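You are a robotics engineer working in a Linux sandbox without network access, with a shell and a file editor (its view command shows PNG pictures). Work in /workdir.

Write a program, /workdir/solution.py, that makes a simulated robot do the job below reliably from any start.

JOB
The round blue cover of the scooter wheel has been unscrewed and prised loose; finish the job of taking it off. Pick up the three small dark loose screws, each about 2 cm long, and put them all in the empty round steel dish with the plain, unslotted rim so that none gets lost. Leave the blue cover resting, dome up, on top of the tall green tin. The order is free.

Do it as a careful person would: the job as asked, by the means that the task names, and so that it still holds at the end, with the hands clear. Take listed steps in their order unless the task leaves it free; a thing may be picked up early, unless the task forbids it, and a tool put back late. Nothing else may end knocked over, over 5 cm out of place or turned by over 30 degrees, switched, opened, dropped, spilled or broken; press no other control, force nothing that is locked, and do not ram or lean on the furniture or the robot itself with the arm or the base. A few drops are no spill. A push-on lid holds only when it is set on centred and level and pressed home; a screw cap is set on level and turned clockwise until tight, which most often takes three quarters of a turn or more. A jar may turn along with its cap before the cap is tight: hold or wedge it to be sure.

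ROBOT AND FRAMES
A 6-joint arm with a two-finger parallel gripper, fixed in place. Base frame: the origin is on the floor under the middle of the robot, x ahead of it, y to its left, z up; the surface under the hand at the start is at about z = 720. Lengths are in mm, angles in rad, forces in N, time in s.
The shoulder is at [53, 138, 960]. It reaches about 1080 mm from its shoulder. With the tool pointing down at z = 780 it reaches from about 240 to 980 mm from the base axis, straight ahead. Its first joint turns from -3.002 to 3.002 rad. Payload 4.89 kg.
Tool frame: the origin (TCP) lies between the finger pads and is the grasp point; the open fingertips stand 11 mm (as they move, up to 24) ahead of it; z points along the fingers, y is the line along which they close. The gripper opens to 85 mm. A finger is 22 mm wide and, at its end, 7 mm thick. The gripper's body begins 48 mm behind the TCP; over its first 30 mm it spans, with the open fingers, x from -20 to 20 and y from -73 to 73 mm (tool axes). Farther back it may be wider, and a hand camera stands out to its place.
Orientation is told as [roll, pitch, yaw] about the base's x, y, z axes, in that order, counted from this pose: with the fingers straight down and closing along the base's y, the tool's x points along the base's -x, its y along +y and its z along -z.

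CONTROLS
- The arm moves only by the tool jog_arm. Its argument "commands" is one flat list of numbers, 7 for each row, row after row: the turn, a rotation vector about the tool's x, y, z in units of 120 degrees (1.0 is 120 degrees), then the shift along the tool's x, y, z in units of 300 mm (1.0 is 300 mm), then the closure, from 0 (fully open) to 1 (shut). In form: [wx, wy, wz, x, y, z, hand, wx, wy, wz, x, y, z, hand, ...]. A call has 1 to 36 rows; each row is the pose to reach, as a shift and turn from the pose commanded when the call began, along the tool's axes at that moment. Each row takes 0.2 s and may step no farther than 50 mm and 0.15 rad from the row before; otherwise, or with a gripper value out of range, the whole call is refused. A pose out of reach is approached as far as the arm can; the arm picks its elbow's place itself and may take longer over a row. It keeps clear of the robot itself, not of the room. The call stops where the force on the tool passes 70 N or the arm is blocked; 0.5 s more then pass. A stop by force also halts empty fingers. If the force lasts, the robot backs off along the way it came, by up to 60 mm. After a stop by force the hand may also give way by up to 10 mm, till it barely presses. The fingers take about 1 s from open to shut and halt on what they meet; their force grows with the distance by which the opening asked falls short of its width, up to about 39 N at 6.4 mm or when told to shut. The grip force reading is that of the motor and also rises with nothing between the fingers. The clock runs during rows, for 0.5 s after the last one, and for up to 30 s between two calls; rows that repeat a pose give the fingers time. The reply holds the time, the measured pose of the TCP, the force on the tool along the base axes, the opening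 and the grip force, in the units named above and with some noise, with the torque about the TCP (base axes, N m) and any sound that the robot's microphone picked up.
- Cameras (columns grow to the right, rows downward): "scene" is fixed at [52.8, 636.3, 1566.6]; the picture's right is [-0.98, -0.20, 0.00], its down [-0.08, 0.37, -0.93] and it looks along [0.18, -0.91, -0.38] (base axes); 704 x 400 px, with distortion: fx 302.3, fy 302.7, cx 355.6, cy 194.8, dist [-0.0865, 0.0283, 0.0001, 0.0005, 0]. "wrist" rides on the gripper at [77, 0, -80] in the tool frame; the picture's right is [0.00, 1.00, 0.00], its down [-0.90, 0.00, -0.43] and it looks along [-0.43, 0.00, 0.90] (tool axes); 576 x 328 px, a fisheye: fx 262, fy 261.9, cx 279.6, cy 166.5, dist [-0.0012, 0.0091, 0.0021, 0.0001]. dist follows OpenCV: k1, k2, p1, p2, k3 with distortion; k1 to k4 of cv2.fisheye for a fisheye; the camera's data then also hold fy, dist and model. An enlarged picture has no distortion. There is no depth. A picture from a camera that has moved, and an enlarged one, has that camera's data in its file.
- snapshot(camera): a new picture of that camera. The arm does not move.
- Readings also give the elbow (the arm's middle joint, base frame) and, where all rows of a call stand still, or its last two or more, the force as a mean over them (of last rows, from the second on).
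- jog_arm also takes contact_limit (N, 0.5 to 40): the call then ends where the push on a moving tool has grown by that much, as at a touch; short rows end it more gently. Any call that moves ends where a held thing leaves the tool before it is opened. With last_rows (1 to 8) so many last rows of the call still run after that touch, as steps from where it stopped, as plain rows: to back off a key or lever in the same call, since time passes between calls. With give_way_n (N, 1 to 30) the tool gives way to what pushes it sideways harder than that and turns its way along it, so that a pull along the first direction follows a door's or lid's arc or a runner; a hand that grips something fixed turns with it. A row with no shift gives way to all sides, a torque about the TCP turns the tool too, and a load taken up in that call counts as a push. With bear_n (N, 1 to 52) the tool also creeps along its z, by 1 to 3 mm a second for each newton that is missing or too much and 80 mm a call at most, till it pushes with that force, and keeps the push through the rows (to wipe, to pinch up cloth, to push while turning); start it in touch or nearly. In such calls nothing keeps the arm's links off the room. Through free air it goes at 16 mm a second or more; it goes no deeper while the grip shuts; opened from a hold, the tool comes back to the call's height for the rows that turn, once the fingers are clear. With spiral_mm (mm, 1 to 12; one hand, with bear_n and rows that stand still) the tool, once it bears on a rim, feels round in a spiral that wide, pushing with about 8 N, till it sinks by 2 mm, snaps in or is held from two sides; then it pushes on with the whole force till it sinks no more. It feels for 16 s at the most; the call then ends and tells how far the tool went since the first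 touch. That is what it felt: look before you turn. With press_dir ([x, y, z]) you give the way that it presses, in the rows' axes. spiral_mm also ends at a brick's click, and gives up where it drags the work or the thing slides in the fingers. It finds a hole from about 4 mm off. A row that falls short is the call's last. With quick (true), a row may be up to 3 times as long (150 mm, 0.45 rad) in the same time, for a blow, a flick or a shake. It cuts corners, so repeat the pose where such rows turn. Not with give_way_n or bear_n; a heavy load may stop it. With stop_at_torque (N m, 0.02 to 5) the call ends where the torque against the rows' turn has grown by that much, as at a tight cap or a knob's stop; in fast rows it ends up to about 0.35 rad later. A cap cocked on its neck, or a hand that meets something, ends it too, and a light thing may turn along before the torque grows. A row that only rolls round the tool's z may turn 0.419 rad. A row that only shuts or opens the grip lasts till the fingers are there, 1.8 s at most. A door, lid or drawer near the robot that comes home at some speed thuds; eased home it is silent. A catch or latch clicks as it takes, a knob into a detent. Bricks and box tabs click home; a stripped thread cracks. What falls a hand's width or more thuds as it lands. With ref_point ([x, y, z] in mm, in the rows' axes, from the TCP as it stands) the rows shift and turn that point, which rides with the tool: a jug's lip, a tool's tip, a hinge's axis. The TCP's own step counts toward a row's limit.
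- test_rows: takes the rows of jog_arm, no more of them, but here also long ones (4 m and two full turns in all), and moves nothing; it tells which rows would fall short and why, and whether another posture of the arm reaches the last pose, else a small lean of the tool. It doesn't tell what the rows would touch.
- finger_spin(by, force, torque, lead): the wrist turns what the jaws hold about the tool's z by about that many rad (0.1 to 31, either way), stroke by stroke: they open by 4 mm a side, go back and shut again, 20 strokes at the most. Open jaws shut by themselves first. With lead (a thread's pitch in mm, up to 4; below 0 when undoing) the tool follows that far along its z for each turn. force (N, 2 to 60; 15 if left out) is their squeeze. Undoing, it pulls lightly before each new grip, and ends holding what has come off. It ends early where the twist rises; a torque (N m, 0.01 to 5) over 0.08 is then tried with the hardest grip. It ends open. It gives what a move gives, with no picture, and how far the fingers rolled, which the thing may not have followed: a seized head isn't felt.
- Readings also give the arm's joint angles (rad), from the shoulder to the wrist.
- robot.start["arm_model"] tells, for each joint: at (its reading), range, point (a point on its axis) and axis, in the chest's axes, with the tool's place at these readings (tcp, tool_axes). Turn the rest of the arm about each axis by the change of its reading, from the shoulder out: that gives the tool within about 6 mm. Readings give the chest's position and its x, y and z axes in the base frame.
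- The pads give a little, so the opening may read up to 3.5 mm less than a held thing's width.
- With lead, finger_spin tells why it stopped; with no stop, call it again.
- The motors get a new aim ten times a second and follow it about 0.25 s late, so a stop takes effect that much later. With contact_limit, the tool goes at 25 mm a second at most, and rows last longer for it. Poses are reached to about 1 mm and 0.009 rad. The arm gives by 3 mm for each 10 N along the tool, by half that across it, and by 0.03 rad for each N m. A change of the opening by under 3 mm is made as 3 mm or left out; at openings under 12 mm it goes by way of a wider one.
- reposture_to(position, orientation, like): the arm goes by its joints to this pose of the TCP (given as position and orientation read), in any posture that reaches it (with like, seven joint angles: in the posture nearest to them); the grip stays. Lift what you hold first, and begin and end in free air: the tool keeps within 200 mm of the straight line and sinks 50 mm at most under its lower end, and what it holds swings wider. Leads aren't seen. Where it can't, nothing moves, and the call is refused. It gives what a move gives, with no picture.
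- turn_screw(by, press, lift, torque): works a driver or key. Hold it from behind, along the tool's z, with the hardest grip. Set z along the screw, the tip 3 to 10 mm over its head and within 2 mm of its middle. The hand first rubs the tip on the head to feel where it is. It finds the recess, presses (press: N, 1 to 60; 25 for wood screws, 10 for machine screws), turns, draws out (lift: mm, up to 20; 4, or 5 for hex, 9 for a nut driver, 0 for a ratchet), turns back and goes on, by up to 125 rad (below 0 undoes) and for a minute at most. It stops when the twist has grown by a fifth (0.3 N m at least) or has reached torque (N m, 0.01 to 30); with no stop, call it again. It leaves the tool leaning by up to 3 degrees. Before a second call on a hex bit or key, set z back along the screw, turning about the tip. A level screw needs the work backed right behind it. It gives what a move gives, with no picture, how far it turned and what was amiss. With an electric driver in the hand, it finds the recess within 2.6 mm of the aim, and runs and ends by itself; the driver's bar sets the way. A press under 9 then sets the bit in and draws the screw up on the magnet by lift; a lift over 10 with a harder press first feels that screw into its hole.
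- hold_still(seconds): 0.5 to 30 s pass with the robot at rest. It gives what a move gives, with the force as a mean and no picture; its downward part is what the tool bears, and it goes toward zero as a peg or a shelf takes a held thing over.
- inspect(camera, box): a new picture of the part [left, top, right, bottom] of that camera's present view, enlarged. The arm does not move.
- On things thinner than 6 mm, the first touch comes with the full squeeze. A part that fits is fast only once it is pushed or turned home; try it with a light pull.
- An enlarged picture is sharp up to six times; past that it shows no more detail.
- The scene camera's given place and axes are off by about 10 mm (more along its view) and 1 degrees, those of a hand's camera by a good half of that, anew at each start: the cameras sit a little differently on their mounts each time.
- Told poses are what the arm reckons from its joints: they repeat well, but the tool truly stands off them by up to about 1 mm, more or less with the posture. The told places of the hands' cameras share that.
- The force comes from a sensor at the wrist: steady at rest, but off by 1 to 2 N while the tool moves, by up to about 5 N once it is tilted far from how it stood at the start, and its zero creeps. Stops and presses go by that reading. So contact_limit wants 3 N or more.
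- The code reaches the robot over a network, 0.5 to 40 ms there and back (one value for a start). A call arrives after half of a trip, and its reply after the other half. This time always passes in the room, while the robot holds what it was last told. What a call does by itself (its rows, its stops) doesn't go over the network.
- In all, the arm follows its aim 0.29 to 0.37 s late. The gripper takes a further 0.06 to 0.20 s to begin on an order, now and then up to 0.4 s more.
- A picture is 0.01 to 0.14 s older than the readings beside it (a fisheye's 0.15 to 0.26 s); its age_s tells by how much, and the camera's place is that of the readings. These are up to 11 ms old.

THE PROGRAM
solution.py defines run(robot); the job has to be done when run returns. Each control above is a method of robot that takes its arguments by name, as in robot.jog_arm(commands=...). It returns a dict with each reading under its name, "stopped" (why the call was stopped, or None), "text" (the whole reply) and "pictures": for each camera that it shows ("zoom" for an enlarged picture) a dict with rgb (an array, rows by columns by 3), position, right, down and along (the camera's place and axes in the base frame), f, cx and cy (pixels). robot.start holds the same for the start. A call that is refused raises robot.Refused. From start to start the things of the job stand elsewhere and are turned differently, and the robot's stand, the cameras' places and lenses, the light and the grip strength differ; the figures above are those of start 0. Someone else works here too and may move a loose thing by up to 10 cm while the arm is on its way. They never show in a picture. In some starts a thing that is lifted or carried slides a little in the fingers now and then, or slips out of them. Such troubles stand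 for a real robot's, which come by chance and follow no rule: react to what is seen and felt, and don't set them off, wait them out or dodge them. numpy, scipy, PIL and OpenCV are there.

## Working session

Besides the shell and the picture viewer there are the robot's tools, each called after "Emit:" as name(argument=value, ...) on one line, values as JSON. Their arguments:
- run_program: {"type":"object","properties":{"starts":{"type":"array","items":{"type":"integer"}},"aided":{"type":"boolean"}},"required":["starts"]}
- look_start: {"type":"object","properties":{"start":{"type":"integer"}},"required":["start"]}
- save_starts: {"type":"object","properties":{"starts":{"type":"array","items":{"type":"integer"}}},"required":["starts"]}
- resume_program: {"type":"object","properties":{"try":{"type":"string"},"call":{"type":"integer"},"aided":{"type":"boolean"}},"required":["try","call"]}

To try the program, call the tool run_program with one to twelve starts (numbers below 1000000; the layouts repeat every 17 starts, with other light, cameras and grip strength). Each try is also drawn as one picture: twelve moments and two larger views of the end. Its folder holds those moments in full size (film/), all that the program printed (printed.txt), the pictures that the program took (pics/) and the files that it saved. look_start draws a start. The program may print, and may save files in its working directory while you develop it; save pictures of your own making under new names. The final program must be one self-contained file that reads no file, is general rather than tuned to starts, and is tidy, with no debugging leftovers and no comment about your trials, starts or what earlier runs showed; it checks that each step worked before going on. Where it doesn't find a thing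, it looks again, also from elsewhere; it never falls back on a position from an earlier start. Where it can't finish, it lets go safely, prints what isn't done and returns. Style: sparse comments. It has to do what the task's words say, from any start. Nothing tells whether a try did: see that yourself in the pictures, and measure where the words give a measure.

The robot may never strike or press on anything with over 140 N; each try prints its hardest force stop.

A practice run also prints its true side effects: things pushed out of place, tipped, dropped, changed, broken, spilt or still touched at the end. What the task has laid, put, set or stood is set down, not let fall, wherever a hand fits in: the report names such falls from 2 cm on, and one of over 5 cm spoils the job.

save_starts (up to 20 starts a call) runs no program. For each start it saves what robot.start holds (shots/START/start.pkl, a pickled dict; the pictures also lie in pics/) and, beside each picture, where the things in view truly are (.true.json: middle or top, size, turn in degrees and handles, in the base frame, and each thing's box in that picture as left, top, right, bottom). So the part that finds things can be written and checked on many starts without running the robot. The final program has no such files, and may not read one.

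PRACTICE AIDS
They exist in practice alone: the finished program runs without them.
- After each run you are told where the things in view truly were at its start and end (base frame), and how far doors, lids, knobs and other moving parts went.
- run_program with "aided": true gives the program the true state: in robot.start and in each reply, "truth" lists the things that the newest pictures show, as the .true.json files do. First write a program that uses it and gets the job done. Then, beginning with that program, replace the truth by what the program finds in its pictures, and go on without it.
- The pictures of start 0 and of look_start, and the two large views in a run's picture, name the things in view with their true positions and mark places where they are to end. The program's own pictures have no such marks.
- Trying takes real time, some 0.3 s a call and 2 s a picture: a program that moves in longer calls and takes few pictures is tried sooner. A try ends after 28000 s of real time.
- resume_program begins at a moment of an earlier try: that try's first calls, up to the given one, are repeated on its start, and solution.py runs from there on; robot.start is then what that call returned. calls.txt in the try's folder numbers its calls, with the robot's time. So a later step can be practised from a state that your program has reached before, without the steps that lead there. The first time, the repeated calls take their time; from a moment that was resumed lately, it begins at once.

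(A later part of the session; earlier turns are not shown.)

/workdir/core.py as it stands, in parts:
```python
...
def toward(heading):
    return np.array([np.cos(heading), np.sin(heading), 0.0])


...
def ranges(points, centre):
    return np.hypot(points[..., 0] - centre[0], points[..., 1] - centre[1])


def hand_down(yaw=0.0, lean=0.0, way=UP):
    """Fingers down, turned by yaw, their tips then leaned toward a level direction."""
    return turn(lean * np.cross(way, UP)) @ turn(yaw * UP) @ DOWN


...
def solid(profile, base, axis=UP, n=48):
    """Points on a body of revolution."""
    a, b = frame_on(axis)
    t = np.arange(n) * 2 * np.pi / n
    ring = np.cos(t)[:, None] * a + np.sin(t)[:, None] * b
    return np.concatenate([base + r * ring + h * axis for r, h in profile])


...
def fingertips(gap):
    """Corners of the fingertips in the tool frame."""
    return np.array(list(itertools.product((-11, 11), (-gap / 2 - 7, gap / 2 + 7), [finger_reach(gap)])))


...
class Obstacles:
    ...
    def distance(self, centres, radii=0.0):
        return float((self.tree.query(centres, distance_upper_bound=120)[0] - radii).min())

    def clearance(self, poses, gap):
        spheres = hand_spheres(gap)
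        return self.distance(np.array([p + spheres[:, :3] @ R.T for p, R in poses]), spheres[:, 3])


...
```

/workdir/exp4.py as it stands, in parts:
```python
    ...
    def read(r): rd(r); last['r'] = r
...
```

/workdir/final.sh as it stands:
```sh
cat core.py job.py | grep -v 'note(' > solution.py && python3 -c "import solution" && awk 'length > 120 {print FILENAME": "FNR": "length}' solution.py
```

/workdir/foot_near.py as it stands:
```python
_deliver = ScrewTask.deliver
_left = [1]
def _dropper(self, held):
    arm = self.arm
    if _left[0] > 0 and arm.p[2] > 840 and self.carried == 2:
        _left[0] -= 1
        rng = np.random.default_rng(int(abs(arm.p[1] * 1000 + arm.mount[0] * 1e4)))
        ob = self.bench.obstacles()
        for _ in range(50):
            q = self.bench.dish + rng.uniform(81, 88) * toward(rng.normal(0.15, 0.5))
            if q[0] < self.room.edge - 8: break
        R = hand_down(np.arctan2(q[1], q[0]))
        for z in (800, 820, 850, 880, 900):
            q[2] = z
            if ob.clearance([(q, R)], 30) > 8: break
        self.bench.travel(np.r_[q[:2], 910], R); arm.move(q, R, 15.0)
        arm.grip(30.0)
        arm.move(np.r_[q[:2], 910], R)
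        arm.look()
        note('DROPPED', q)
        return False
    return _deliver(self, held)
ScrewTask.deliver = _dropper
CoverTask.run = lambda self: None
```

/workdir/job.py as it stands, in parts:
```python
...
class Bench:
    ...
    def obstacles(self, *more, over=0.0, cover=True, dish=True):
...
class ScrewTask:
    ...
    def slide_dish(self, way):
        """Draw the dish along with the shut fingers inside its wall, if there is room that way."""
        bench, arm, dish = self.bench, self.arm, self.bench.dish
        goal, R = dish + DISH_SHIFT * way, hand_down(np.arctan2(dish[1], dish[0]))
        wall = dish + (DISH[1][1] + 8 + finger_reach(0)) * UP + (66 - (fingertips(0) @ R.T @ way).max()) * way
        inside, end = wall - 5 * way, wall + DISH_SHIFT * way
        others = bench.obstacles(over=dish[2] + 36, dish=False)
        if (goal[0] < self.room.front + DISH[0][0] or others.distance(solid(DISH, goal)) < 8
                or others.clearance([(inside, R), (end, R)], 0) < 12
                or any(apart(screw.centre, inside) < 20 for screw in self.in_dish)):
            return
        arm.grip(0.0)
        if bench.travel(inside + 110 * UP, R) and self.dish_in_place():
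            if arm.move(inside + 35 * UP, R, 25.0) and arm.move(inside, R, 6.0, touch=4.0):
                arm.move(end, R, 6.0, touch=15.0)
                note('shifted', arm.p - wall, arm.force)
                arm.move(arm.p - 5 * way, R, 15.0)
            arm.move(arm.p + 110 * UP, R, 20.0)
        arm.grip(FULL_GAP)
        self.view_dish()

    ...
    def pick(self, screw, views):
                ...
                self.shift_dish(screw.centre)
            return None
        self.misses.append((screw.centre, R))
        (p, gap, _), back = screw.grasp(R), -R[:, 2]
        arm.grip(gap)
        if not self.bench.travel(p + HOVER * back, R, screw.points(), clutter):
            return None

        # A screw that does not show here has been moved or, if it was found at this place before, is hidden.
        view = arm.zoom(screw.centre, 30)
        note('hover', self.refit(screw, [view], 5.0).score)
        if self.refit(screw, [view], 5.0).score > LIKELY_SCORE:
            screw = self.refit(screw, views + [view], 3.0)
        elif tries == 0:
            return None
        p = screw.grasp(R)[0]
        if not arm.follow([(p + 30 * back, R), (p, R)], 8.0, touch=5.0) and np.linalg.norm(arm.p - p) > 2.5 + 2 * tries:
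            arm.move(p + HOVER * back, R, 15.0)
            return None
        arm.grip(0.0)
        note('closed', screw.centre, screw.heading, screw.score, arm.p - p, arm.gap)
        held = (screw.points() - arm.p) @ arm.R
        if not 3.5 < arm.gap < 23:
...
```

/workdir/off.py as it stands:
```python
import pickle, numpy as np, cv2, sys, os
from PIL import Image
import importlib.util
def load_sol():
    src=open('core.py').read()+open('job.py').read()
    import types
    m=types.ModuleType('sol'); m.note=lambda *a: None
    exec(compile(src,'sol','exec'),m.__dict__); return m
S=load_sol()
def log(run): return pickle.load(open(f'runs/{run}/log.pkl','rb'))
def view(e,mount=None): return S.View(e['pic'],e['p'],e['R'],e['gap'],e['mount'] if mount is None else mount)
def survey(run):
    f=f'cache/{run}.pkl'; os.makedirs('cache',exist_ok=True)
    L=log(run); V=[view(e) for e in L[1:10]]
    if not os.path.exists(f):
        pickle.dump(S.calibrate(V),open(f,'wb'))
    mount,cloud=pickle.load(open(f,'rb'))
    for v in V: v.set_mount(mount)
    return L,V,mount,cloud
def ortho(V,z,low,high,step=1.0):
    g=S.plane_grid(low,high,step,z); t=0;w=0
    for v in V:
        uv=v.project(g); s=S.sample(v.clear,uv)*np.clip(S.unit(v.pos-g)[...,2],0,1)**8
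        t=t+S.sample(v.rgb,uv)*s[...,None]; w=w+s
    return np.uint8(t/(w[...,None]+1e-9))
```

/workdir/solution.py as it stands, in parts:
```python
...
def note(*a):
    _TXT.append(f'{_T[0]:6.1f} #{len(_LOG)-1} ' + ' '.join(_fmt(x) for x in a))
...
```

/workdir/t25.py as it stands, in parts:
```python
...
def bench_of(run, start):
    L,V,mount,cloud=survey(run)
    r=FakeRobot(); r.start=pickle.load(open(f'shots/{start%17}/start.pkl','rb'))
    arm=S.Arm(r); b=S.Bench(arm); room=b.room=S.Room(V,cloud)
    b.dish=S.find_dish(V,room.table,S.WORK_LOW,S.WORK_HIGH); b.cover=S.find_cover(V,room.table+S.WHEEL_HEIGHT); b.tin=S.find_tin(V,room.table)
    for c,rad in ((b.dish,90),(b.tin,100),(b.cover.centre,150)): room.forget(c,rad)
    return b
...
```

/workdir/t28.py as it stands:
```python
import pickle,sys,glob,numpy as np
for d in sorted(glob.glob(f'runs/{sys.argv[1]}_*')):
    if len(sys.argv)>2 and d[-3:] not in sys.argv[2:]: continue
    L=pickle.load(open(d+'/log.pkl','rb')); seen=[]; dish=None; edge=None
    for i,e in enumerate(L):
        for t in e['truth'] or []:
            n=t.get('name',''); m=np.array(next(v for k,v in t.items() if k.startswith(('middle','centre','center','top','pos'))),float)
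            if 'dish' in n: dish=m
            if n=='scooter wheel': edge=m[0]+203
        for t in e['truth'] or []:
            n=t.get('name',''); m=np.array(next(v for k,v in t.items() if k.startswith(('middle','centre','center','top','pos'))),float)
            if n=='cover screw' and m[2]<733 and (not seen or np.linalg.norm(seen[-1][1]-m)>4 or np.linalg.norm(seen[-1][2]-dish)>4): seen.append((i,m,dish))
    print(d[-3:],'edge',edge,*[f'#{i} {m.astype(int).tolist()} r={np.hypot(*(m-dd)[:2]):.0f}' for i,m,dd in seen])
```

Emit:
run_program(starts=[229,230,246,247,242,241], aided=true)

```text
start 229: the program ran to its end; ended at 1208 s after 541 calls; force stops 0; side effects: none; picture: runs/037_start229/film.png
truly, at the start (base frame, mm): steel parts dish middle [793.0, 65.0, 741.0], turned 161.0 degrees; wheel cover middle [550.0, -290.0, 824.0], turned -90.0 degrees; grease tin middle [554.0, -713.0, 809.0], turned -10.0 degrees; scooter wheel middle [670.0, -350.0, 767.0], turned -90.0 degrees
truly, at the end (base frame, mm): steel parts dish middle [770.0, 42.0, 741.0], turned 161.0 degrees; wheel cover middle [550.0, -290.0, 824.0], turned -90.0 degrees; grease tin middle [594.0, -767.0, 809.0], turned -11.0 degrees; brake drum middle [912.0, -641.0, 738.0], turned -90.0 degrees; clutch cover middle [656.0, -917.0, 740.0], turned -90.0 degrees; scooter wheel middle [670.0, -350.0, 767.0], turned -90.0 degrees; crankcase half middle [901.0, -835.0, 759.0], turned -90.0 degrees; hammer middle [985.0, -427.0, 861.0], turned -93.0 degrees; gear shaft middle [1075.0, -674.0, 742.0], turned -90.0 degrees; clutch bell middle [659.0, -1037.0, 740.0], turned -90.0 degrees
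truly, parts that move: wheel axle turns from 0 (shut) to 360 (open) degrees: 0 at the start, 0 to 0 on the way, 0 at the end
Gave up a step: no other loose screw was found.
Not done: only 2 of 3 screws are in the dish.
Not done: the cover is not resting on the green tin.

start 230: the program ran to its end; ended at 677 s after 341 calls; force stops 0; side effects: none; picture: runs/037_start230/film.png
truly, at the start (base frame, mm): steel parts dish middle [710.0, -62.0, 741.0], turned -7.0 degrees; cover screw middle [800.0, -80.0, 860.0], turned -145.0 degrees; wheel cover middle [450.0, -340.0, 824.0], turned -90.0 degrees; grease tin middle [498.0, -768.0, 809.0], turned 177.0 degrees; spark plug middle [741.0, 251.0, 926.0], turned -90.0 degrees; old engine middle [786.0, 444.0, 852.0], turned -90.0 degrees
truly, at the end (base frame, mm): cover screw middle [689.0, -37.0, 739.0], turned 59.0 degrees; steel parts dish middle [674.0, -64.0, 741.0], turned -9.0 degrees; cover screw middle [657.0, -43.0, 739.0], turned 71.0 degrees; cover screw middle [689.0, -65.0, 739.0], turned 87.0 degrees; wheel cover middle [450.0, -340.0, 824.0], turned -90.0 degrees; grease tin middle [498.0, -768.0, 809.0], turned 177.0 degrees; screwdriver middle [824.0, -235.0, 865.0], turned 6.0 degrees; spark plug middle [741.0, 251.0, 926.0], turned -90.0 degrees; wire brush middle [969.0, -91.0, 858.0], turned -118.0 degrees; scooter wheel middle [570.0, -400.0, 767.0], turned -90.0 degrees
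truly, parts that move: wheel axle turns from 0 (shut) to 360 (open) degrees: 0 at the start, 0 to 0 on the way, 0 at the end
Not done: the cover is not resting on the green tin.

start 246: the program ran to its end; ended at 831 s after 395 calls; force stops 0; side effects: none; picture: runs/037_start246/film.png
truly, at the start (base frame, mm): cover screw middle [923.0, 130.0, 860.0], turned 16.0 degrees; steel parts dish middle [793.0, 65.0, 741.0], turned 161.0 degrees; cover screw middle [893.0, 161.0, 860.0], turned -134.0 degrees; cover screw middle [916.0, -21.0, 860.0], turned 169.0 degrees; wheel cover middle [550.0, -290.0, 824.0], turned -90.0 degrees; grease tin middle [554.0, -713.0, 809.0], turned -10.0 degrees; spark plug middle [841.0, 301.0, 926.0], turned -90.0 degrees
truly, at the end (base frame, mm): wheel cover middle [550.0, -290.0, 824.0], turned -90.0 degrees; grease tin middle [554.0, -713.0, 809.0], turned -10.0 degrees; brake drum middle [912.0, -641.0, 738.0], turned -90.0 degrees; scooter wheel middle [670.0, -350.0, 767.0], turned -90.0 degrees; clutch cover middle [656.0, -917.0, 740.0], turned -90.0 degrees; crankcase half middle [901.0, -835.0, 759.0], turned -90.0 degrees; gear shaft middle [1075.0, -674.0, 742.0], turned -90.0 degrees
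truly, parts that move: wheel axle turns from 0 (shut) to 360 (open) degrees: 0 at the start, 0 to 0 on the way, 0 at the end
Gave up a step: no other loose screw was found.
Not done: only 2 of 3 screws are in the dish.
Not done: the cover is not resting on the green tin.

start 247: the program ran to its end; ended at 823 s after 403 calls; force stops 0; side effects: none; picture: runs/037_start247/film.png
truly, at the start (base frame, mm): steel parts dish middle [710.0, -62.0, 741.0], turned -7.0 degrees; wheel cover middle [450.0, -340.0, 824.0], turned -90.0 degrees; grease tin middle [498.0, -768.0, 809.0], turned 177.0 degrees
truly, at the end (base frame, mm): cover screw middle [647.0, -37.0, 739.0], turned -84.0 degrees; steel parts dish middle [672.0, -64.0, 741.0], turned -9.0 degrees; cover screw middle [647.0, -80.0, 739.0], turned -56.0 degrees; cover screw middle [686.0, -64.0, 739.0], turned 84.0 degrees; wheel cover middle [450.0, -340.0, 824.0], turned -90.0 degrees; grease tin middle [498.0, -768.0, 809.0], turned 177.0 degrees; screwdriver middle [824.0, -235.0, 865.0], turned 6.0 degrees; spark plug middle [741.0, 251.0, 926.0], turned -90.0 degrees; wire brush middle [969.0, -91.0, 858.0], turned -118.0 degrees; scooter wheel middle [570.0, -400.0, 767.0], turned -90.0 degrees
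truly, parts that move: wheel axle turns from 0 (shut) to 360 (open) degrees: 0 at the start, 0 to 0 on the way, 0 at the end
Not done: the cover is not resting on the green tin.

start 242: the program ran to its end; ended at 1091 s after 483 calls; force stops 0; side effects: none; picture: runs/037_start242/film.png
truly, at the start (base frame, mm): steel parts dish middle [739.0, 76.0, 741.0], turned -174.0 degrees; wheel cover middle [500.0, -290.0, 824.0], turned -90.0 degrees; grease tin middle [507.0, -672.0, 809.0], turned 179.0 degrees; screwdriver middle [874.0, -185.0, 865.0], turned 6.0 degrees; spark plug middle [791.0, 301.0, 926.0], turned -90.0 degrees
truly, at the end (base frame, mm): steel parts dish middle [711.0, 50.0, 741.0], turned -174.0 degrees; wheel cover middle [500.0, -290.0, 824.0], turned -90.0 degrees; grease tin middle [507.0, -672.0, 809.0], turned 179.0 degrees; clutch cover middle [606.0, -917.0, 740.0], turned -90.0 degrees; clutch bell middle [609.0, -1037.0, 740.0], turned -90.0 degrees; steel shim middle [697.0, -1093.0, 721.0], turned -90.0 degrees
truly, parts that move: wheel axle turns from 0 (shut) to 360 (open) degrees: 0 at the start, 0 to 0 on the way, 0 at the end
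Gave up a step: no other loose screw was found.
Not done: only 2 of 3 screws are in the dish.
Not done: the cover is not resting on the green tin.

start 241: the program ran to its end; ended at 516 s after 256 calls; force stops 0; side effects: none; picture: runs/037_start241/film.png
truly, at the start (base frame, mm): cover screw middle [910.0, -73.0, 860.0], turned -88.0 degrees; steel parts dish middle [741.0, -1.0, 741.0], turned 24.0 degrees; cover screw middle [881.0, -69.0, 860.0], turned -123.0 degrees; wheel cover middle [500.0, -340.0, 824.0], turned -90.0 degrees; grease tin middle [505.0, -755.0, 809.0], turned -92.0 degrees; scooter wheel middle [620.0, -400.0, 767.0], turned -90.0 degrees
truly, at the end (base frame, mm): cover screw middle [734.0, -6.0, 744.0], turned -83.0 degrees; steel parts dish middle [702.0, -5.0, 741.0], turned 21.0 degrees; cover screw middle [680.0, -17.0, 739.0], turned -39.0 degrees; cover screw middle [695.0, 23.0, 744.0], turned -106.0 degrees; wheel cover middle [500.0, -340.0, 824.0], turned -90.0 degrees; grease tin middle [505.0, -755.0, 809.0], turned -92.0 degrees; spark plug middle [791.0, 251.0, 926.0], turned -90.0 degrees; screwdriver middle [874.0, -235.0, 865.0], turned 6.0 degrees; wire brush middle [1019.0, -91.0, 858.0], turned -118.0 degrees; scooter wheel middle [620.0, -400.0, 767.0], turned -90.0 degrees
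truly, parts that move: wheel axle turns from 0 (shut) to 360 (open) degrees: 0 at the start, 0 to 0 on the way, 0 at the end
Not done: the cover is not resting on the green tin.
```

```bash
cd /workdir && python3 t28.py 037 | cut -c1-220; python3 summ.py 037 | sed -E 's/ c0\.[0-3][0-9][LSI]//g; s/ c-0\.[0-9]*[LSI]//g' | sed 's/.* D / /' | cut -c1-260; for s in 229 242; do echo == $s; grep -A300 shifted runs/037_start$s/notes.txt | grep -E "confirm.* 0\.[5-9].$|grasp|hover|short|closed" | cut -c1-150 | head -9; done
```

```text
229 edge 873.0 #31 [887, 81, 725] r=95 #98 [887, 81, 725] r=123 #154 [890, 75, 725] r=124 #172 [902, 69, 725] r=135
230 edge 773.0 #25 [756, 6, 730] r=82 #123 [756, 6, 730] r=108
241 edge 823.0 #25 [793, 48, 725] r=71 #78 [793, 48, 725] r=105
242 edge 823.0 #31 [806, 27, 730] r=83 #98 [806, 27, 730] r=98
246 edge 873.0 #25 [859, 13, 730] r=84 #100 [859, 13, 730] r=94
247 edge 773.0 #25 [746, 13, 730] r=83 #130 [746, 13, 730] r=107
 =2/2 c0.40L SHIFT c0.59L t HOVER0.33 t c0.59L t HOVER0.31 TOUCH@623.6 t c0.60L t HOVER0.27 TOUCH@707.1 c0.61L t HOVER0.30 TOUCH@796.7 g0.0 t c0.64L t HOVER0.25 g3.2 t c0.40L
 =2/2 c0.47L SHIFT c0.60S g11.5 t =3/3
 =2/2 SHIFT c0.68L t HOVER0.37 c0.70L t HOVER0.39 g11.5 t =3/3
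 =2/2 SHIFT c0.52S HOVER0.43 t
 =2/2 SHIFT c0.43S
 =2/2 c0.47L c0.41L SHIFT c0.57S t HOVER0.46 t c0.59S t HOVER0.51 g12.0 t =3/3
== 229
 516.8 #107 confirm [886.9 81.6 723.7] 0.56 [887.0 81.3 723.7] L 0.59
 516.8 #107 grasp [880.8 79.7 745.9] [0.505 0.135 -0.853] [-0.259 0.966 -0.000] (36.62, 3.67) 8.30 7.95
 531.8 #108 hover 0.33
 605.5 #123 confirm [886.3 81.0 723.7] 0.42 [887.0 81.7 723.7] L 0.59
 605.5 #123 grasp [880.8 80.0 745.9] [0.505 0.135 -0.853] [-0.259 0.966 -0.000] (36.62, 3.67) 8.35 7.95
 620.5 #124 hover 0.31
 623.6 #124 short [880.8 80.0 745.9] [876.4 78.6 751.7] stopped in row 9: the force on the tool changed by as much as was asked; th [-0.200 1.300 0.70
 689.0 #136 confirm [886.7 81.2 723.7] 0.43 [886.7 81.4 723.7] L 0.60
 689.0 #136 grasp [880.4 80.2 745.9] [0.514 0.097 -0.853] [-0.186 0.983 -0.000] (36.62, 3.67) 9.43 6.96
== 242
 724.6 #142 confirm [805.4 35.7 729.8] 0.37 [806.4 27.3 729.8] S 0.52
 724.6 #142 grasp [806.0 19.5 755.3] [0.286 0.236 -0.929] [0.303 0.897 0.321] (29.35, 4.84) 8.30 2.89
 730.5 #143 hover 0.43
```

```bash
cd /workdir && for s in 246 242; do grep -B7 shifted runs/037_start$s/notes.txt | grep -v screws | cut -c1-140; done; cat > t34.py <<'EOF'
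from t25 import *
for st in (246,242):
    b=bench_of(f'037_start{st}',st); dish=b.dish; o=b.obstacles(over=dish[2]+36,dish=False); out=[]
    for k in range(5,12):
        way=S.toward(k*np.pi/8); goal=dish+40*way; R=S.hand_down(np.arctan2(dish[1],dish[0]))
        wall=dish+46*S.UP+(66-(S.fingertips(0)@R.T@way).max())*way
        out.append((k,round(o.distance(S.solid(S.DISH,goal))),round(min(99,o.clearance([(wall-5*way,R),(wall+40*way,R)],0)))))
    print(st,dish.round(),out)
    t=b.room.things; t=t[(S.ranges(t,dish)<170)&(t[:,2]>dish[2]+36)&(t[:,0]<dish[0])]; print(len(t),t[::max(1,len(t)//5)].round().tolist())
EOF
python3 t34.py
```

```text
 454.5 #92 confirm [701.9 -665.8 724.9] 0.41 [695.0 -661.4 730.3] I 0.18
 460.1 #94 confirm [625.3 -669.4 724.9] 0.41 [623.6 -669.2 724.9] L 0.26
 465.6 #95 dish [792.0 66.0] 0.89
 482.3 #99 dish [790.0 66.0] 0.75
 489.7 #99 shifted [-28.1 -27.0 -0.3] [1.700 2.400 0.700]
 483.5 #93 dish [740.0 76.0] 0.86
 499.8 #97 dish [738.0 76.0] 0.76
 507.1 #97 shifted [-27.9 -27.4 1.1] [2.400 2.400 2.900]
246 [792.  66. 720.] [(5, 24, 55), (6, 10, 56), (7, 3, 21), (8, 5, 4), (9, 3, 30), (10, 13, 62), (11, 28, 62)]
3 [[682.0, 67.0, 759.0], [682.0, 72.0, 759.0], [682.0, 76.0, 759.0]]
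242 [740.  76. 720.] [(5, 16, 64), (6, 3, 46), (7, 9, 10), (8, 10, 8), (9, 5, 40), (10, 8, 67), (11, 8, 49)]
1 [[636.0, 94.0, 759.0]]
```

```bash
cd /workdir && python3 - <<'EOF'
def rep(s, a, b):
    assert s.count(a) == 1, (a, s.count(a))
    return s.replace(a, b)
j = open('job.py').read()
j = rep(j, "over=dish[2] + 36, dish=False", "over=dish[2] + 50, dish=False")
j = rep(j, "        # A screw that does not show here has been moved or, if it was found at this place before, is hidden.\n",
           "        # A screw that does not show here has been moved, unless the dish or a tool hides it.\n")
j = rep(j, "        elif tries == 0:\n", "        elif tries == 0 and screw.level == self.room.board:\n")
open('job.py', 'w').write(j)
EOF
cat core.py job.py foot.py foot_near.py > solution.py && python3 -c "import solution"; sed -n '/def plan_grasp/,/def view_dish/p' job.py | grep -v 'note('
```

```text
    def plan_grasp(self, screw, clutter):
        """The hand's turn that takes the screw most surely, or None."""
        tall = self.bench.obstacles(over=screw.level + 36)
        low = Obstacles(clutter, [screw.centre - 100 * UP])
        radial, missed = np.arctan2(screw.centre[1], screw.centre[0]), self.missed_at(screw)
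        if screw.standing:
            yaws = [(radial + d, 0.0) for d in np.arange(-8, 9) * np.pi / 16]
        else:
            square_on = radial + (screw.heading - radial + np.pi / 2) % np.pi - np.pi / 2
            skew_costs = (0, 3, 8, 20, 22, 16, 12, 16, 22, 20, 8, 3)
            yaws = [(square_on + k * np.pi / 12, skew_costs[k % 12]) for k in range(-15, 16)]
        leans = list(itertools.product((0.06, 0.12, 0.24, 0.38, 0.55, 0.72, 0.9), np.arange(12) * np.pi / 6))
        options = []
        for (yaw, cost), (lean, way) in itertools.product(yaws, [(0.0, 0.0)] + leans):
            R = hand_down(yaw, lean, toward(yaw + way))
            p, gap, bite = screw.grasp(R)
            if abs(yaw - radial) < 2.6 and bite > 2 and tall.clearance([(p, R)], gap) > 2:
                poses = between((p - HOVER * R[:, 2], R), (p, R), 8)
                room = tall.clearance(poses, gap)
                cost += 15 * lean + 25 * abs(R[2, 1]) + 1.5 * abs(yaw - radial) - 4 * min(bite, 5)
                cost += 18 * sum(Rot.from_matrix(R.T @ S).magnitude() < 0.4 for S in missed)
                cost -= np.interp(room, (2, 8, 22), (-20, 8, 22))
                cost -= np.interp(low.clearance(poses, gap), (-3, 2, 10), (-22, 0, 6))
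                options += [(cost, p, R)] if room > 2 else []
        for _, p, R in sorted(options, key=lambda option: option[0]):
            postures = (self.arm.solve(q, R) for q in (p + 10 * outward(p), p - HOVER * R[:, 2]))
            if all(q is not None and tall.distance(self.arm.links(q)) > LINK_RADIUS for q in postures):
                return R
        return None

    def pick(self, screw, views):
        """Take the screw and lift it; its points in the tool frame, or None."""
        arm, clutter, tries = self.arm, clutter_round(screw, views), len(self.missed_at(screw))
        R = self.plan_grasp(screw, clutter) if tries < 5 else None
        if R is None:
            self.doubtful.append(screw)
            if screw.level == self.room.table and apart(screw.centre, self.bench.dish) < 170:
                self.shift_dish(screw.centre)
            return None
        self.misses.append((screw.centre, R))
        (p, gap, _), back = screw.grasp(R), -R[:, 2]
        arm.grip(gap)
        if not self.bench.travel(p + HOVER * back, R, screw.points(), clutter):
            return None

        # A screw that does not show here has been moved, unless the dish or a tool hides it.
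        view = arm.zoom(screw.centre, 30)
        if self.refit(screw, [view], 5.0).score > LIKELY_SCORE:
            screw = self.refit(screw, views + [view], 3.0)
        elif tries == 0 and screw.level == self.room.board:
            return None
        p = screw.grasp(R)[0]
        if not arm.follow([(p + 30 * back, R), (p, R)], 8.0, touch=5.0) and np.linalg.norm(arm.p - p) > 2.5 + 2 * tries:
            arm.move(p + HOVER * back, R, 15.0)
            return None
        arm.grip(0.0)
        held = (screw.points() - arm.p) @ arm.R
        if not 3.5 < arm.gap < 23:
            arm.grip(gap)
        arm.follow([(p + 4 * UP, R), (p + 35 * back, R)], 15.0)
        return held if arm.holding() else None

    def view_dish(self):
```

Emit:
run_program(starts=[229,246,242,243], aided=true)

```text
start 229: the program ran to its end; ended at 553 s after 257 calls; force stops 0; side effects: none; picture: runs/038_start229/film.png
truly, at the start (base frame, mm): steel parts dish middle [793.0, 65.0, 741.0], turned 161.0 degrees; wheel cover middle [550.0, -290.0, 824.0], turned -90.0 degrees; grease tin middle [554.0, -713.0, 809.0], turned -10.0 degrees; scooter wheel middle [670.0, -350.0, 767.0], turned -90.0 degrees
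truly, at the end (base frame, mm): cover screw middle [785.0, 91.0, 744.0], turned 14.0 degrees; steel parts dish middle [793.0, 65.0, 741.0], turned 161.0 degrees; cover screw middle [780.0, 44.0, 739.0], turned -177.0 degrees; cover screw middle [823.0, 63.0, 744.0], turned 174.0 degrees; wheel cover middle [550.0, -290.0, 824.0], turned -90.0 degrees; grease tin middle [554.0, -713.0, 809.0], turned -10.0 degrees; spark plug middle [841.0, 301.0, 926.0], turned -90.0 degrees; screwdriver middle [924.0, -185.0, 865.0], turned 6.0 degrees; wire brush middle [1069.0, -41.0, 858.0], turned -118.0 degrees
truly, parts that move: wheel axle turns from 0 (shut) to 360 (open) degrees: 0 at the start, 0 to 0 on the way, 0 at the end
Not done: the cover is not resting on the green tin.

start 246: the program ran to its end; ended at 750 s after 358 calls; force stops 0; side effects: none; picture: runs/038_start246/film.png
truly, at the start (base frame, mm): cover screw middle [923.0, 130.0, 860.0], turned 16.0 degrees; steel parts dish middle [793.0, 65.0, 741.0], turned 161.0 degrees; cover screw middle [893.0, 161.0, 860.0], turned -134.0 degrees; cover screw middle [916.0, -21.0, 860.0], turned 169.0 degrees; wheel cover middle [550.0, -290.0, 824.0], turned -90.0 degrees; grease tin middle [554.0, -713.0, 809.0], turned -10.0 degrees; spark plug middle [841.0, 301.0, 926.0], turned -90.0 degrees
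truly, at the end (base frame, mm): cover screw middle [742.0, 42.0, 739.0], turned 14.0 degrees; steel parts dish middle [753.0, 66.0, 741.0], turned 162.0 degrees; cover screw middle [745.0, 95.0, 744.0], turned -129.0 degrees; cover screw middle [784.0, 66.0, 744.0], turned 175.0 degrees; wheel cover middle [550.0, -290.0, 824.0], turned -90.0 degrees; grease tin middle [554.0, -713.0, 809.0], turned -10.0 degrees; spark plug middle [841.0, 301.0, 926.0], turned -90.0 degrees; screwdriver middle [924.0, -185.0, 865.0], turned 6.0 degrees; wire brush middle [1069.0, -41.0, 858.0], turned -118.0 degrees
truly, parts that move: wheel axle turns from 0 (shut) to 360 (open) degrees: 0 at the start, 0 to 0 on the way, 0 at the end
Not done: the cover is not resting on the green tin.

start 242: the program ran to its end; ended at 787 s after 355 calls; force stops 0; side effects: none; picture: runs/038_start242/film.png
truly, at the start (base frame, mm): steel parts dish middle [739.0, 76.0, 741.0], turned -174.0 degrees; wheel cover middle [500.0, -290.0, 824.0], turned -90.0 degrees; grease tin middle [507.0, -672.0, 809.0], turned 179.0 degrees; screwdriver middle [874.0, -185.0, 865.0], turned 6.0 degrees; spark plug middle [791.0, 301.0, 926.0], turned -90.0 degrees
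truly, at the end (base frame, mm): wheel cover middle [500.0, -290.0, 824.0], turned -90.0 degrees; grease tin middle [507.0, -672.0, 809.0], turned 179.0 degrees; brake drum middle [862.0, -641.0, 738.0], turned -90.0 degrees; crankcase half middle [851.0, -835.0, 759.0], turned -90.0 degrees; clutch cover middle [606.0, -917.0, 740.0], turned -90.0 degrees; scooter wheel middle [620.0, -350.0, 767.0], turned -90.0 degrees; hammer middle [935.0, -427.0, 861.0], turned -93.0 degrees; clutch bell middle [609.0, -1037.0, 740.0], turned -90.0 degrees
truly, parts that move: wheel axle turns from 0 (shut) to 360 (open) degrees: 0 at the start, 0 to 0 on the way, 0 at the end
Gave up a step: no other loose screw was found.
Not done: only 2 of 3 screws are in the dish.
Not done: the cover is not resting on the green tin.

start 243: the program ran to its end; ended at 440 s after 234 calls; force stops 0; side effects: none; picture: runs/038_start243/film.png
truly, at the start (base frame, mm): steel parts dish middle [783.0, 1.0, 741.0], turned -69.0 degrees; cover screw middle [982.0, 158.0, 860.0], turned -71.0 degrees; wheel cover middle [550.0, -290.0, 824.0], turned -90.0 degrees; grease tin middle [568.0, -685.0, 809.0], turned -2.0 degrees
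truly, at the end (base frame, mm): cover screw middle [777.0, -15.0, 744.0], turned -157.0 degrees; steel parts dish middle [747.0, -14.0, 741.0], turned -68.0 degrees; cover screw middle [745.0, 13.0, 739.0], turned -93.0 degrees; cover screw middle [713.0, -32.0, 739.0], turned -100.0 degrees; wheel cover middle [550.0, -290.0, 824.0], turned -90.0 degrees; grease tin middle [568.0, -685.0, 809.0], turned -2.0 degrees; screwdriver middle [924.0, -185.0, 865.0], turned 6.0 degrees; spark plug middle [841.0, 301.0, 926.0], turned -90.0 degrees; wire brush middle [1069.0, -41.0, 858.0], turned -118.0 degrees; scooter wheel middle [670.0, -350.0, 767.0], turned -90.0 degrees
truly, parts that move: wheel axle turns from 0 (shut) to 360 (open) degrees: 0 at the start, 0 to 0 on the way, 0 at the end
Not done: the cover is not resting on the green tin.
```

```bash
cd /workdir && python3 t28.py 038 | cut -c1-160; python3 summ.py 038 | sed -E 's/ c0\.[0-3][0-9][LSI]//g; s/ c-0\.[0-9]*[LSI]//g' | sed 's/.* D / /' | cut -c1-200; cp core.py core_v6.py; cp job.py job_v6.py; sh final.sh; grep -c "note(" solution.py; wc -l solution.py; cp solution.py final_v2.py
```

```text
229 edge 873.0 #31 [840, -14, 725] r=92
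242 edge 823.0 #30 [800, 134, 730] r=84 #95 [800, 134, 730] r=114
243 edge 873.0 #31 [885, 46, 725] r=111 #61 [885, 46, 725] r=152
246 edge 873.0 #31 [821, 146, 725] r=86 #47 [811, 137, 725] r=74 #129 [811, 137, 725] r=92
 =2/2 c0.72L t t c0.71L t TOUCH@336.4 t TOUCH@341.8 t TOUCH@343.4 t TOUCH@345.0 t TOUCH@346.5 t TOUCH@348.1 t TOUCH@349.4 t TOUCH@350.6 t TOUCH@352.0 t c0.72L t TOUCH@458.2 t TOUCH@467.1 t c0.72L HOVE
 =2/2 SHIFT
 =2/2 c0.66L NOGRASP SHIFT c0.67L t g11.5 t =3/3
 =2/2 c0.61L t HOVER0.30 g0.0 t TOUCH@269.7 t SHIFT c0.67L t HOVER0.34 g20.5 t =3/3
0
1422 solution.py
```

Emit:
run_program(starts=[7001,7002,7003,7004,7005,7006,7007,7008,7009,7010,7011,7012])

```text
start 7001: the program ran to its end; ended at 249 s after 130 calls; force stops 0; side effects: none; picture: runs/039_start7001/film.png
truly, at the start (base frame, mm): cover screw middle [891.0, -41.0, 860.0], turned -37.0 degrees; steel parts dish middle [709.0, 11.0, 741.0], turned -4.0 degrees; cover screw middle [899.0, -5.0, 860.0], turned 135.0 degrees; cover screw middle [907.0, -76.0, 860.0], turned -140.0 degrees; wheel cover middle [550.0, -340.0, 824.0], turned -90.0 degrees; grease tin middle [556.0, -733.0, 809.0], turned -88.0 degrees
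truly, at the end (base frame, mm): cover screw middle [699.0, 41.0, 744.0], turned -35.0 degrees; steel parts dish middle [709.0, 11.0, 741.0], turned -4.0 degrees; cover screw middle [706.0, -3.0, 739.0], turned 129.0 degrees; cover screw middle [738.0, 11.0, 744.0], turned -135.0 degrees; wheel cover middle [556.0, -733.0, 901.0], turned -87.0 degrees; grease tin middle [556.0, -733.0, 809.0], turned -88.0 degrees; scooter wheel middle [670.0, -400.0, 767.0], turned -90.0 degrees
Done: the screws are in the dish and the cover rests on the tin.

start 7002: the program ran to its end; ended at 229 s after 117 calls; force stops 0; side effects: none; picture: runs/039_start7002/film.png
truly, at the start (base frame, mm): cover screw middle [844.0, 106.0, 860.0], turned -108.0 degrees; steel parts dish middle [555.0, 118.0, 741.0], turned 126.0 degrees; cover screw middle [844.0, 237.0, 860.0], turned 170.0 degrees; cover screw middle [901.0, 90.0, 860.0], turned -175.0 degrees; wheel cover middle [500.0, -240.0, 824.0], turned -90.0 degrees; grease tin middle [516.0, -649.0, 809.0], turned -91.0 degrees; spark plug middle [791.0, 351.0, 926.0], turned -90.0 degrees; old engine middle [836.0, 544.0, 852.0], turned -90.0 degrees
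truly, at the end (base frame, mm): cover screw middle [544.0, 146.0, 744.0], turned -92.0 degrees; steel parts dish middle [555.0, 118.0, 741.0], turned 126.0 degrees; cover screw middle [531.0, 101.0, 744.0], turned 178.0 degrees; cover screw middle [586.0, 118.0, 744.0], turned -168.0 degrees; wheel cover middle [515.0, -654.0, 901.0], turned -87.0 degrees; grease tin middle [516.0, -649.0, 809.0], turned -91.0 degrees; scooter wheel middle [620.0, -300.0, 767.0], turned -90.0 degrees
Done: the screws are in the dish and the cover rests on the tin.

start 7003: the program ran to its end; ended at 227 s after 116 calls; force stops 0; side effects: none; picture: runs/039_start7003/film.png
truly, at the start (base frame, mm): steel parts dish middle [646.0, -2.0, 741.0], turned -94.0 degrees; cover screw middle [855.0, 46.0, 860.0], turned 11.0 degrees; cover screw middle [868.0, -19.0, 860.0], turned 65.0 degrees; wheel cover middle [500.0, -290.0, 824.0], turned -90.0 degrees; grease tin middle [509.0, -691.0, 809.0], turned 89.0 degrees; scooter wheel middle [620.0, -350.0, 767.0], turned -90.0 degrees
truly, at the end (base frame, mm): cover screw middle [621.0, -19.0, 744.0], turned 53.0 degrees; steel parts dish middle [646.0, -2.0, 741.0], turned -94.0 degrees; cover screw middle [677.0, -2.0, 744.0], turned 9.0 degrees; cover screw middle [636.0, 26.0, 744.0], turned 67.0 degrees; wheel cover middle [508.0, -691.0, 901.0], turned -90.0 degrees; grease tin middle [509.0, -691.0, 809.0], turned 89.0 degrees; scooter wheel middle [620.0, -350.0, 767.0], turned -90.0 degrees
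Done: the screws are in the dish and the cover rests on the tin.

start 7004: the program ran to its end; ended at 246 s after 135 calls; force stops 0; side effects: none; picture: runs/039_start7004/film.png
truly, at the start (base frame, mm): cover screw middle [908.0, -9.0, 860.0], turned 139.0 degrees; steel parts dish middle [649.0, -28.0, 741.0], turned -17.0 degrees; cover screw middle [897.0, 60.0, 860.0], turned -153.0 degrees; cover screw middle [838.0, 124.0, 860.0], turned -54.0 degrees; wheel cover middle [500.0, -290.0, 824.0], turned -90.0 degrees; grease tin middle [510.0, -752.0, 809.0], turned -175.0 degrees; spark plug middle [791.0, 301.0, 926.0], turned -90.0 degrees; screwdriver middle [874.0, -185.0, 865.0], turned 6.0 degrees
truly, at the end (base frame, mm): cover screw middle [639.0, -1.0, 744.0], turned 136.0 degrees; steel parts dish middle [649.0, -28.0, 741.0], turned -17.0 degrees; cover screw middle [679.0, -29.0, 744.0], turned -160.0 degrees; cover screw middle [661.0, -58.0, 739.0], turned -61.0 degrees; wheel cover middle [510.0, -752.0, 901.0], turned -90.0 degrees; grease tin middle [510.0, -752.0, 809.0], turned -175.0 degrees; scooter wheel middle [620.0, -350.0, 767.0], turned -90.0 degrees
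Done: the screws are in the dish and the cover rests on the tin.

start 7005: the program ran to its end; ended at 213 s after 114 calls; force stops 0; side effects: none; picture: runs/039_start7005/film.png
truly, at the start (base frame, mm): steel parts dish middle [569.0, 51.0, 741.0], turned 177.0 degrees; wheel cover middle [500.0, -290.0, 824.0], turned -90.0 degrees; grease tin middle [511.0, -729.0, 809.0], turned 96.0 degrees; spark plug middle [791.0, 301.0, 926.0], turned -90.0 degrees
truly, at the end (base frame, mm): cover screw middle [527.0, 54.0, 739.0], turned -108.0 degrees; steel parts dish middle [569.0, 51.0, 741.0], turned 177.0 degrees; cover screw middle [559.0, 78.0, 744.0], turned 110.0 degrees; cover screw middle [599.0, 52.0, 744.0], turned -168.0 degrees; wheel cover middle [513.0, -733.0, 901.0], turned -91.0 degrees; grease tin middle [511.0, -729.0, 809.0], turned 96.0 degrees; scooter wheel middle [620.0, -350.0, 767.0], turned -90.0 degrees
Done: the screws are in the dish and the cover rests on the tin.

start 7006: the program ran to its end; ended at 245 s after 128 calls; force stops 0; side effects: none; picture: runs/039_start7006/film.png
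truly, at the start (base frame, mm): cover screw middle [849.0, 143.0, 860.0], turned 157.0 degrees; steel parts dish middle [578.0, -19.0, 741.0], turned 87.0 degrees; cover screw middle [915.0, 138.0, 860.0], turned 74.0 degrees; cover screw middle [906.0, -40.0, 860.0], turned -39.0 degrees; wheel cover middle [500.0, -290.0, 824.0], turned -90.0 degrees; grease tin middle [549.0, -753.0, 809.0], turned -1.0 degrees; spark plug middle [791.0, 301.0, 926.0], turned -90.0 degrees; old engine middle [836.0, 494.0, 852.0], turned -90.0 degrees
truly, at the end (base frame, mm): cover screw middle [567.0, 9.0, 744.0], turned 144.0 degrees; steel parts dish middle [578.0, -19.0, 741.0], turned 87.0 degrees; cover screw middle [555.0, -37.0, 739.0], turned 86.0 degrees; cover screw middle [609.0, -20.0, 744.0], turned -39.0 degrees; wheel cover middle [549.0, -753.0, 901.0], turned -90.0 degrees; grease tin middle [549.0, -753.0, 809.0], turned -1.0 degrees; scooter wheel middle [620.0, -350.0, 767.0], turned -90.0 degrees
truly, parts that move: wheel axle turns from 0 (shut) to 360 (open) degrees: 0 at the start, 0 to 0 on the way, 0 at the end
Done: the screws are in the dish and the cover rests on the tin.

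start 7007: the program ran to its end; ended at 258 s after 136 calls; force stops 0; side effects: none; picture: runs/039_start7007/film.png
truly, at the start (base frame, mm): cover screw middle [910.0, -73.0, 860.0], turned -88.0 degrees; steel parts dish middle [741.0, -1.0, 741.0], turned 24.0 degrees; cover screw middle [881.0, -69.0, 860.0], turned -123.0 degrees; wheel cover middle [500.0, -340.0, 824.0], turned -90.0 degrees; grease tin middle [505.0, -755.0, 809.0], turned -92.0 degrees; scooter wheel middle [620.0, -400.0, 767.0], turned -90.0 degrees
truly, at the end (base frame, mm): cover screw middle [771.0, -1.0, 744.0], turned -82.0 degrees; steel parts dish middle [741.0, -1.0, 741.0], turned 24.0 degrees; cover screw middle [717.0, -20.0, 744.0], turned -119.0 degrees; cover screw middle [734.0, 28.0, 739.0], turned -129.0 degrees; wheel cover middle [505.0, -757.0, 901.0], turned -87.0 degrees; grease tin middle [505.0, -755.0, 809.0], turned -92.0 degrees; scooter wheel middle [620.0, -400.0, 767.0], turned -90.0 degrees
Done: the screws are in the dish and the cover rests on the tin.

start 7008: the program ran to its end; ended at 223 s after 117 calls; force stops 0; side effects: none; picture: runs/039_start7008/film.png
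truly, at the start (base frame, mm): steel parts dish middle [739.0, 76.0, 741.0], turned -174.0 degrees; cover screw middle [901.0, 51.0, 860.0], turned 117.0 degrees; cover screw middle [909.0, -29.0, 860.0], turned -22.0 degrees; wheel cover middle [500.0, -290.0, 824.0], turned -90.0 degrees; grease tin middle [507.0, -672.0, 809.0], turned 179.0 degrees; scooter wheel middle [620.0, -350.0, 767.0], turned -90.0 degrees
truly, at the end (base frame, mm): cover screw middle [716.0, 58.0, 744.0], turned 155.0 degrees; steel parts dish middle [739.0, 76.0, 741.0], turned -174.0 degrees; cover screw middle [730.0, 105.0, 744.0], turned 117.0 degrees; cover screw middle [769.0, 76.0, 744.0], turned -12.0 degrees; wheel cover middle [507.0, -673.0, 901.0], turned -90.0 degrees; grease tin middle [507.0, -672.0, 809.0], turned 179.0 degrees; scooter wheel middle [620.0, -350.0, 767.0], turned -90.0 degrees
Done: the screws are in the dish and the cover rests on the tin.

start 7009: the program ran to its end; ended at 210 s after 118 calls; force stops 0; side effects: none; picture: runs/039_start7009/film.png
truly, at the start (base frame, mm): cover screw middle [943.0, 92.0, 860.0], turned -151.0 degrees; steel parts dish middle [783.0, 1.0, 741.0], turned -69.0 degrees; cover screw middle [982.0, 158.0, 860.0], turned -71.0 degrees; cover screw middle [896.0, 76.0, 860.0], turned -46.0 degrees; wheel cover middle [550.0, -290.0, 824.0], turned -90.0 degrees; grease tin middle [568.0, -685.0, 809.0], turned -2.0 degrees; spark plug middle [841.0, 301.0, 926.0], turned -90.0 degrees
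truly, at the end (base frame, mm): cover screw middle [772.0, 29.0, 744.0], turned -157.0 degrees; steel parts dish middle [783.0, 1.0, 741.0], turned -69.0 degrees; cover screw middle [748.0, -19.0, 739.0], turned -91.0 degrees; cover screw middle [813.0, 2.0, 744.0], turned -48.0 degrees; wheel cover middle [569.0, -691.0, 902.0], turned -87.0 degrees; grease tin middle [568.0, -685.0, 809.0], turned -2.0 degrees; scooter wheel middle [670.0, -350.0, 767.0], turned -90.0 degrees
Done: the screws are in the dish and the cover rests on the tin.

start 7010: the program ran to its end; ended at 249 s after 127 calls; force stops 0; side effects: none; picture: runs/039_start7010/film.png
truly, at the start (base frame, mm): steel parts dish middle [535.0, 33.0, 741.0], turned 78.0 degrees; wheel cover middle [500.0, -340.0, 824.0], turned -90.0 degrees; grease tin middle [550.0, -750.0, 809.0], turned -90.0 degrees
truly, at the end (base frame, mm): cover screw middle [511.0, 15.0, 744.0], turned 144.0 degrees; steel parts dish middle [535.0, 33.0, 741.0], turned 78.0 degrees; cover screw middle [566.0, 32.0, 744.0], turned -127.0 degrees; cover screw middle [525.0, 62.0, 744.0], turned 109.0 degrees; wheel cover middle [554.0, -763.0, 903.0], turned -86.0 degrees; grease tin middle [550.0, -750.0, 809.0], turned -90.0 degrees; scooter wheel middle [620.0, -400.0, 767.0], turned -90.0 degrees
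Done: the screws are in the dish and the cover rests on the tin.

start 7011: the program ran to its end; ended at 215 s after 116 calls; force stops 0; side effects: none; picture: runs/039_start7011/film.png
truly, at the start (base frame, mm): steel parts dish middle [694.0, -67.0, 741.0], turned 4.0 degrees; cover screw middle [919.0, -74.0, 860.0], turned -176.0 degrees; wheel cover middle [550.0, -340.0, 824.0], turned -90.0 degrees; grease tin middle [578.0, -715.0, 809.0], turned 92.0 degrees
truly, at the end (base frame, mm): cover screw middle [683.0, -39.0, 744.0], turned -114.0 degrees; steel parts dish middle [694.0, -67.0, 741.0], turned 4.0 degrees; cover screw middle [666.0, -84.0, 744.0], turned 47.0 degrees; cover screw middle [723.0, -67.0, 744.0], turned -175.0 degrees; wheel cover middle [576.0, -717.0, 901.0], turned -90.0 degrees; grease tin middle [578.0, -715.0, 809.0], turned 93.0 degrees; scooter wheel middle [670.0, -400.0, 767.0], turned -90.0 degrees
truly, parts that move: wheel axle turns from 0 (shut) to 360 (open) degrees: 0 at the start, 0 to 0 on the way, 0 at the end
Done: the screws are in the dish and the cover rests on the tin.

start 7012: the program ran to its end; ended at 261 s after 134 calls; force stops 0; side effects: none; picture: runs/039_start7012/film.png
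truly, at the start (base frame, mm): cover screw middle [923.0, 130.0, 860.0], turned 16.0 degrees; steel parts dish middle [793.0, 65.0, 741.0], turned 161.0 degrees; cover screw middle [893.0, 161.0, 860.0], turned -134.0 degrees; cover screw middle [916.0, -21.0, 860.0], turned 169.0 degrees; wheel cover middle [550.0, -290.0, 824.0], turned -90.0 degrees; grease tin middle [554.0, -713.0, 809.0], turned -9.0 degrees; scooter wheel middle [670.0, -350.0, 767.0], turned -90.0 degrees
truly, at the end (base frame, mm): cover screw middle [790.0, 50.0, 739.0], turned 98.0 degrees; steel parts dish middle [793.0, 65.0, 741.0], turned 161.0 degrees; cover screw middle [783.0, 93.0, 744.0], turned -129.0 degrees; cover screw middle [823.0, 65.0, 744.0], turned 174.0 degrees; wheel cover middle [554.0, -714.0, 901.0], turned -90.0 degrees; grease tin middle [554.0, -713.0, 809.0], turned -9.0 degrees; scooter wheel middle [670.0, -350.0, 767.0], turned -90.0 degrees
Done: the screws are in the dish and the cover rests on the tin.
```

```bash
cd /workdir && grep -A200 DROPPED runs/038_start229/notes.txt | grep -E "confirm.* 0\.[5-9].$|grasp|hover|short|closed|tight" | sed -E 's/stopped in row ([0-9]+):.*th \[/r\1 [/' | cut -c1-130 | head -24
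```

```text
 245.6 #44 confirm [840.1 -13.9 724.1] 0.62 [839.8 -13.5 724.1] L 0.72
 245.6 #44 grasp [835.0 -31.4 743.6] [0.203 0.757 -0.622] [0.966 -0.259 0.000] (28.00, 3.36) 7.58 -1.89
 248.5 #44 tight [823.8 -73.1 777.8] 12.80
 257.1 #44 short [823.8 -73.1 777.8] [823.8 -72.7 778.9] stopped in row 11: the force on the tool changed by as much as was asked;
 258.7 #44 tight [769.7 -269.1 942.2] -0.24
 323.2 #55 confirm [840.2 -14.0 724.1] 0.56 [840.1 -13.8 724.1] L 0.71
 323.2 #55 grasp [835.2 -31.7 743.6] [0.203 0.757 -0.622] [0.966 -0.259 0.000] (28.00, 3.36) 7.93 -1.66
 326.1 #55 tight [824.1 -73.4 777.8] 12.70
 334.7 #56 hover 0.85
 336.4 #56 short [834.3 -31.9 743.6] [823.5 -71.9 777.7] r2 [0.6 1.9 4.6]
 340.0 #56 tight [761.0 -306.6 974.5] -0.09
 341.8 #56 short [761.0 -306.6 974.5] [822.3 -76.7 782.5] r1 [-1.9 -0.7 5.7]
 341.8 #56 tight [751.6 -339.0 999.4] -0.29
 343.4 #56 short [751.6 -339.0 999.4] [821.5 -78.9 784.2] r1 [-1.8 0.2 4.8]
 343.4 #56 tight [796.2 -174.0 862.9] -0.33
 345.0 #56 short [796.2 -174.0 862.9] [820.1 -82.6 786.7] r1 [-4.1 -3.0 8.1]
 345.0 #56 tight [787.1 -205.2 889.6] 0.39
 346.5 #56 short [787.1 -205.2 889.6] [819.8 -85.0 789.1] r1 [-2.4 -0.2 7.1]
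 346.5 #56 tight [795.1 -176.2 865.0] 0.42
 348.1 #56 short [795.1 -176.2 865.0] [819.5 -86.9 791.1] r1 [-0.7 1.6 5.9]
 348.1 #56 tight [786.4 -206.7 890.3] 1.20
 349.4 #56 short [786.4 -206.7 890.3] [819.2 -89.6 793.2] r1 [-1.3 2.1 6.7]
 349.4 #56 tight [770.5 -264.4 937.5] 2.83
 350.6 #56 short [770.5 -264.4 937.5] [818.5 -92.1 794.8] r1 [-1.8 0.5 9.1]
```

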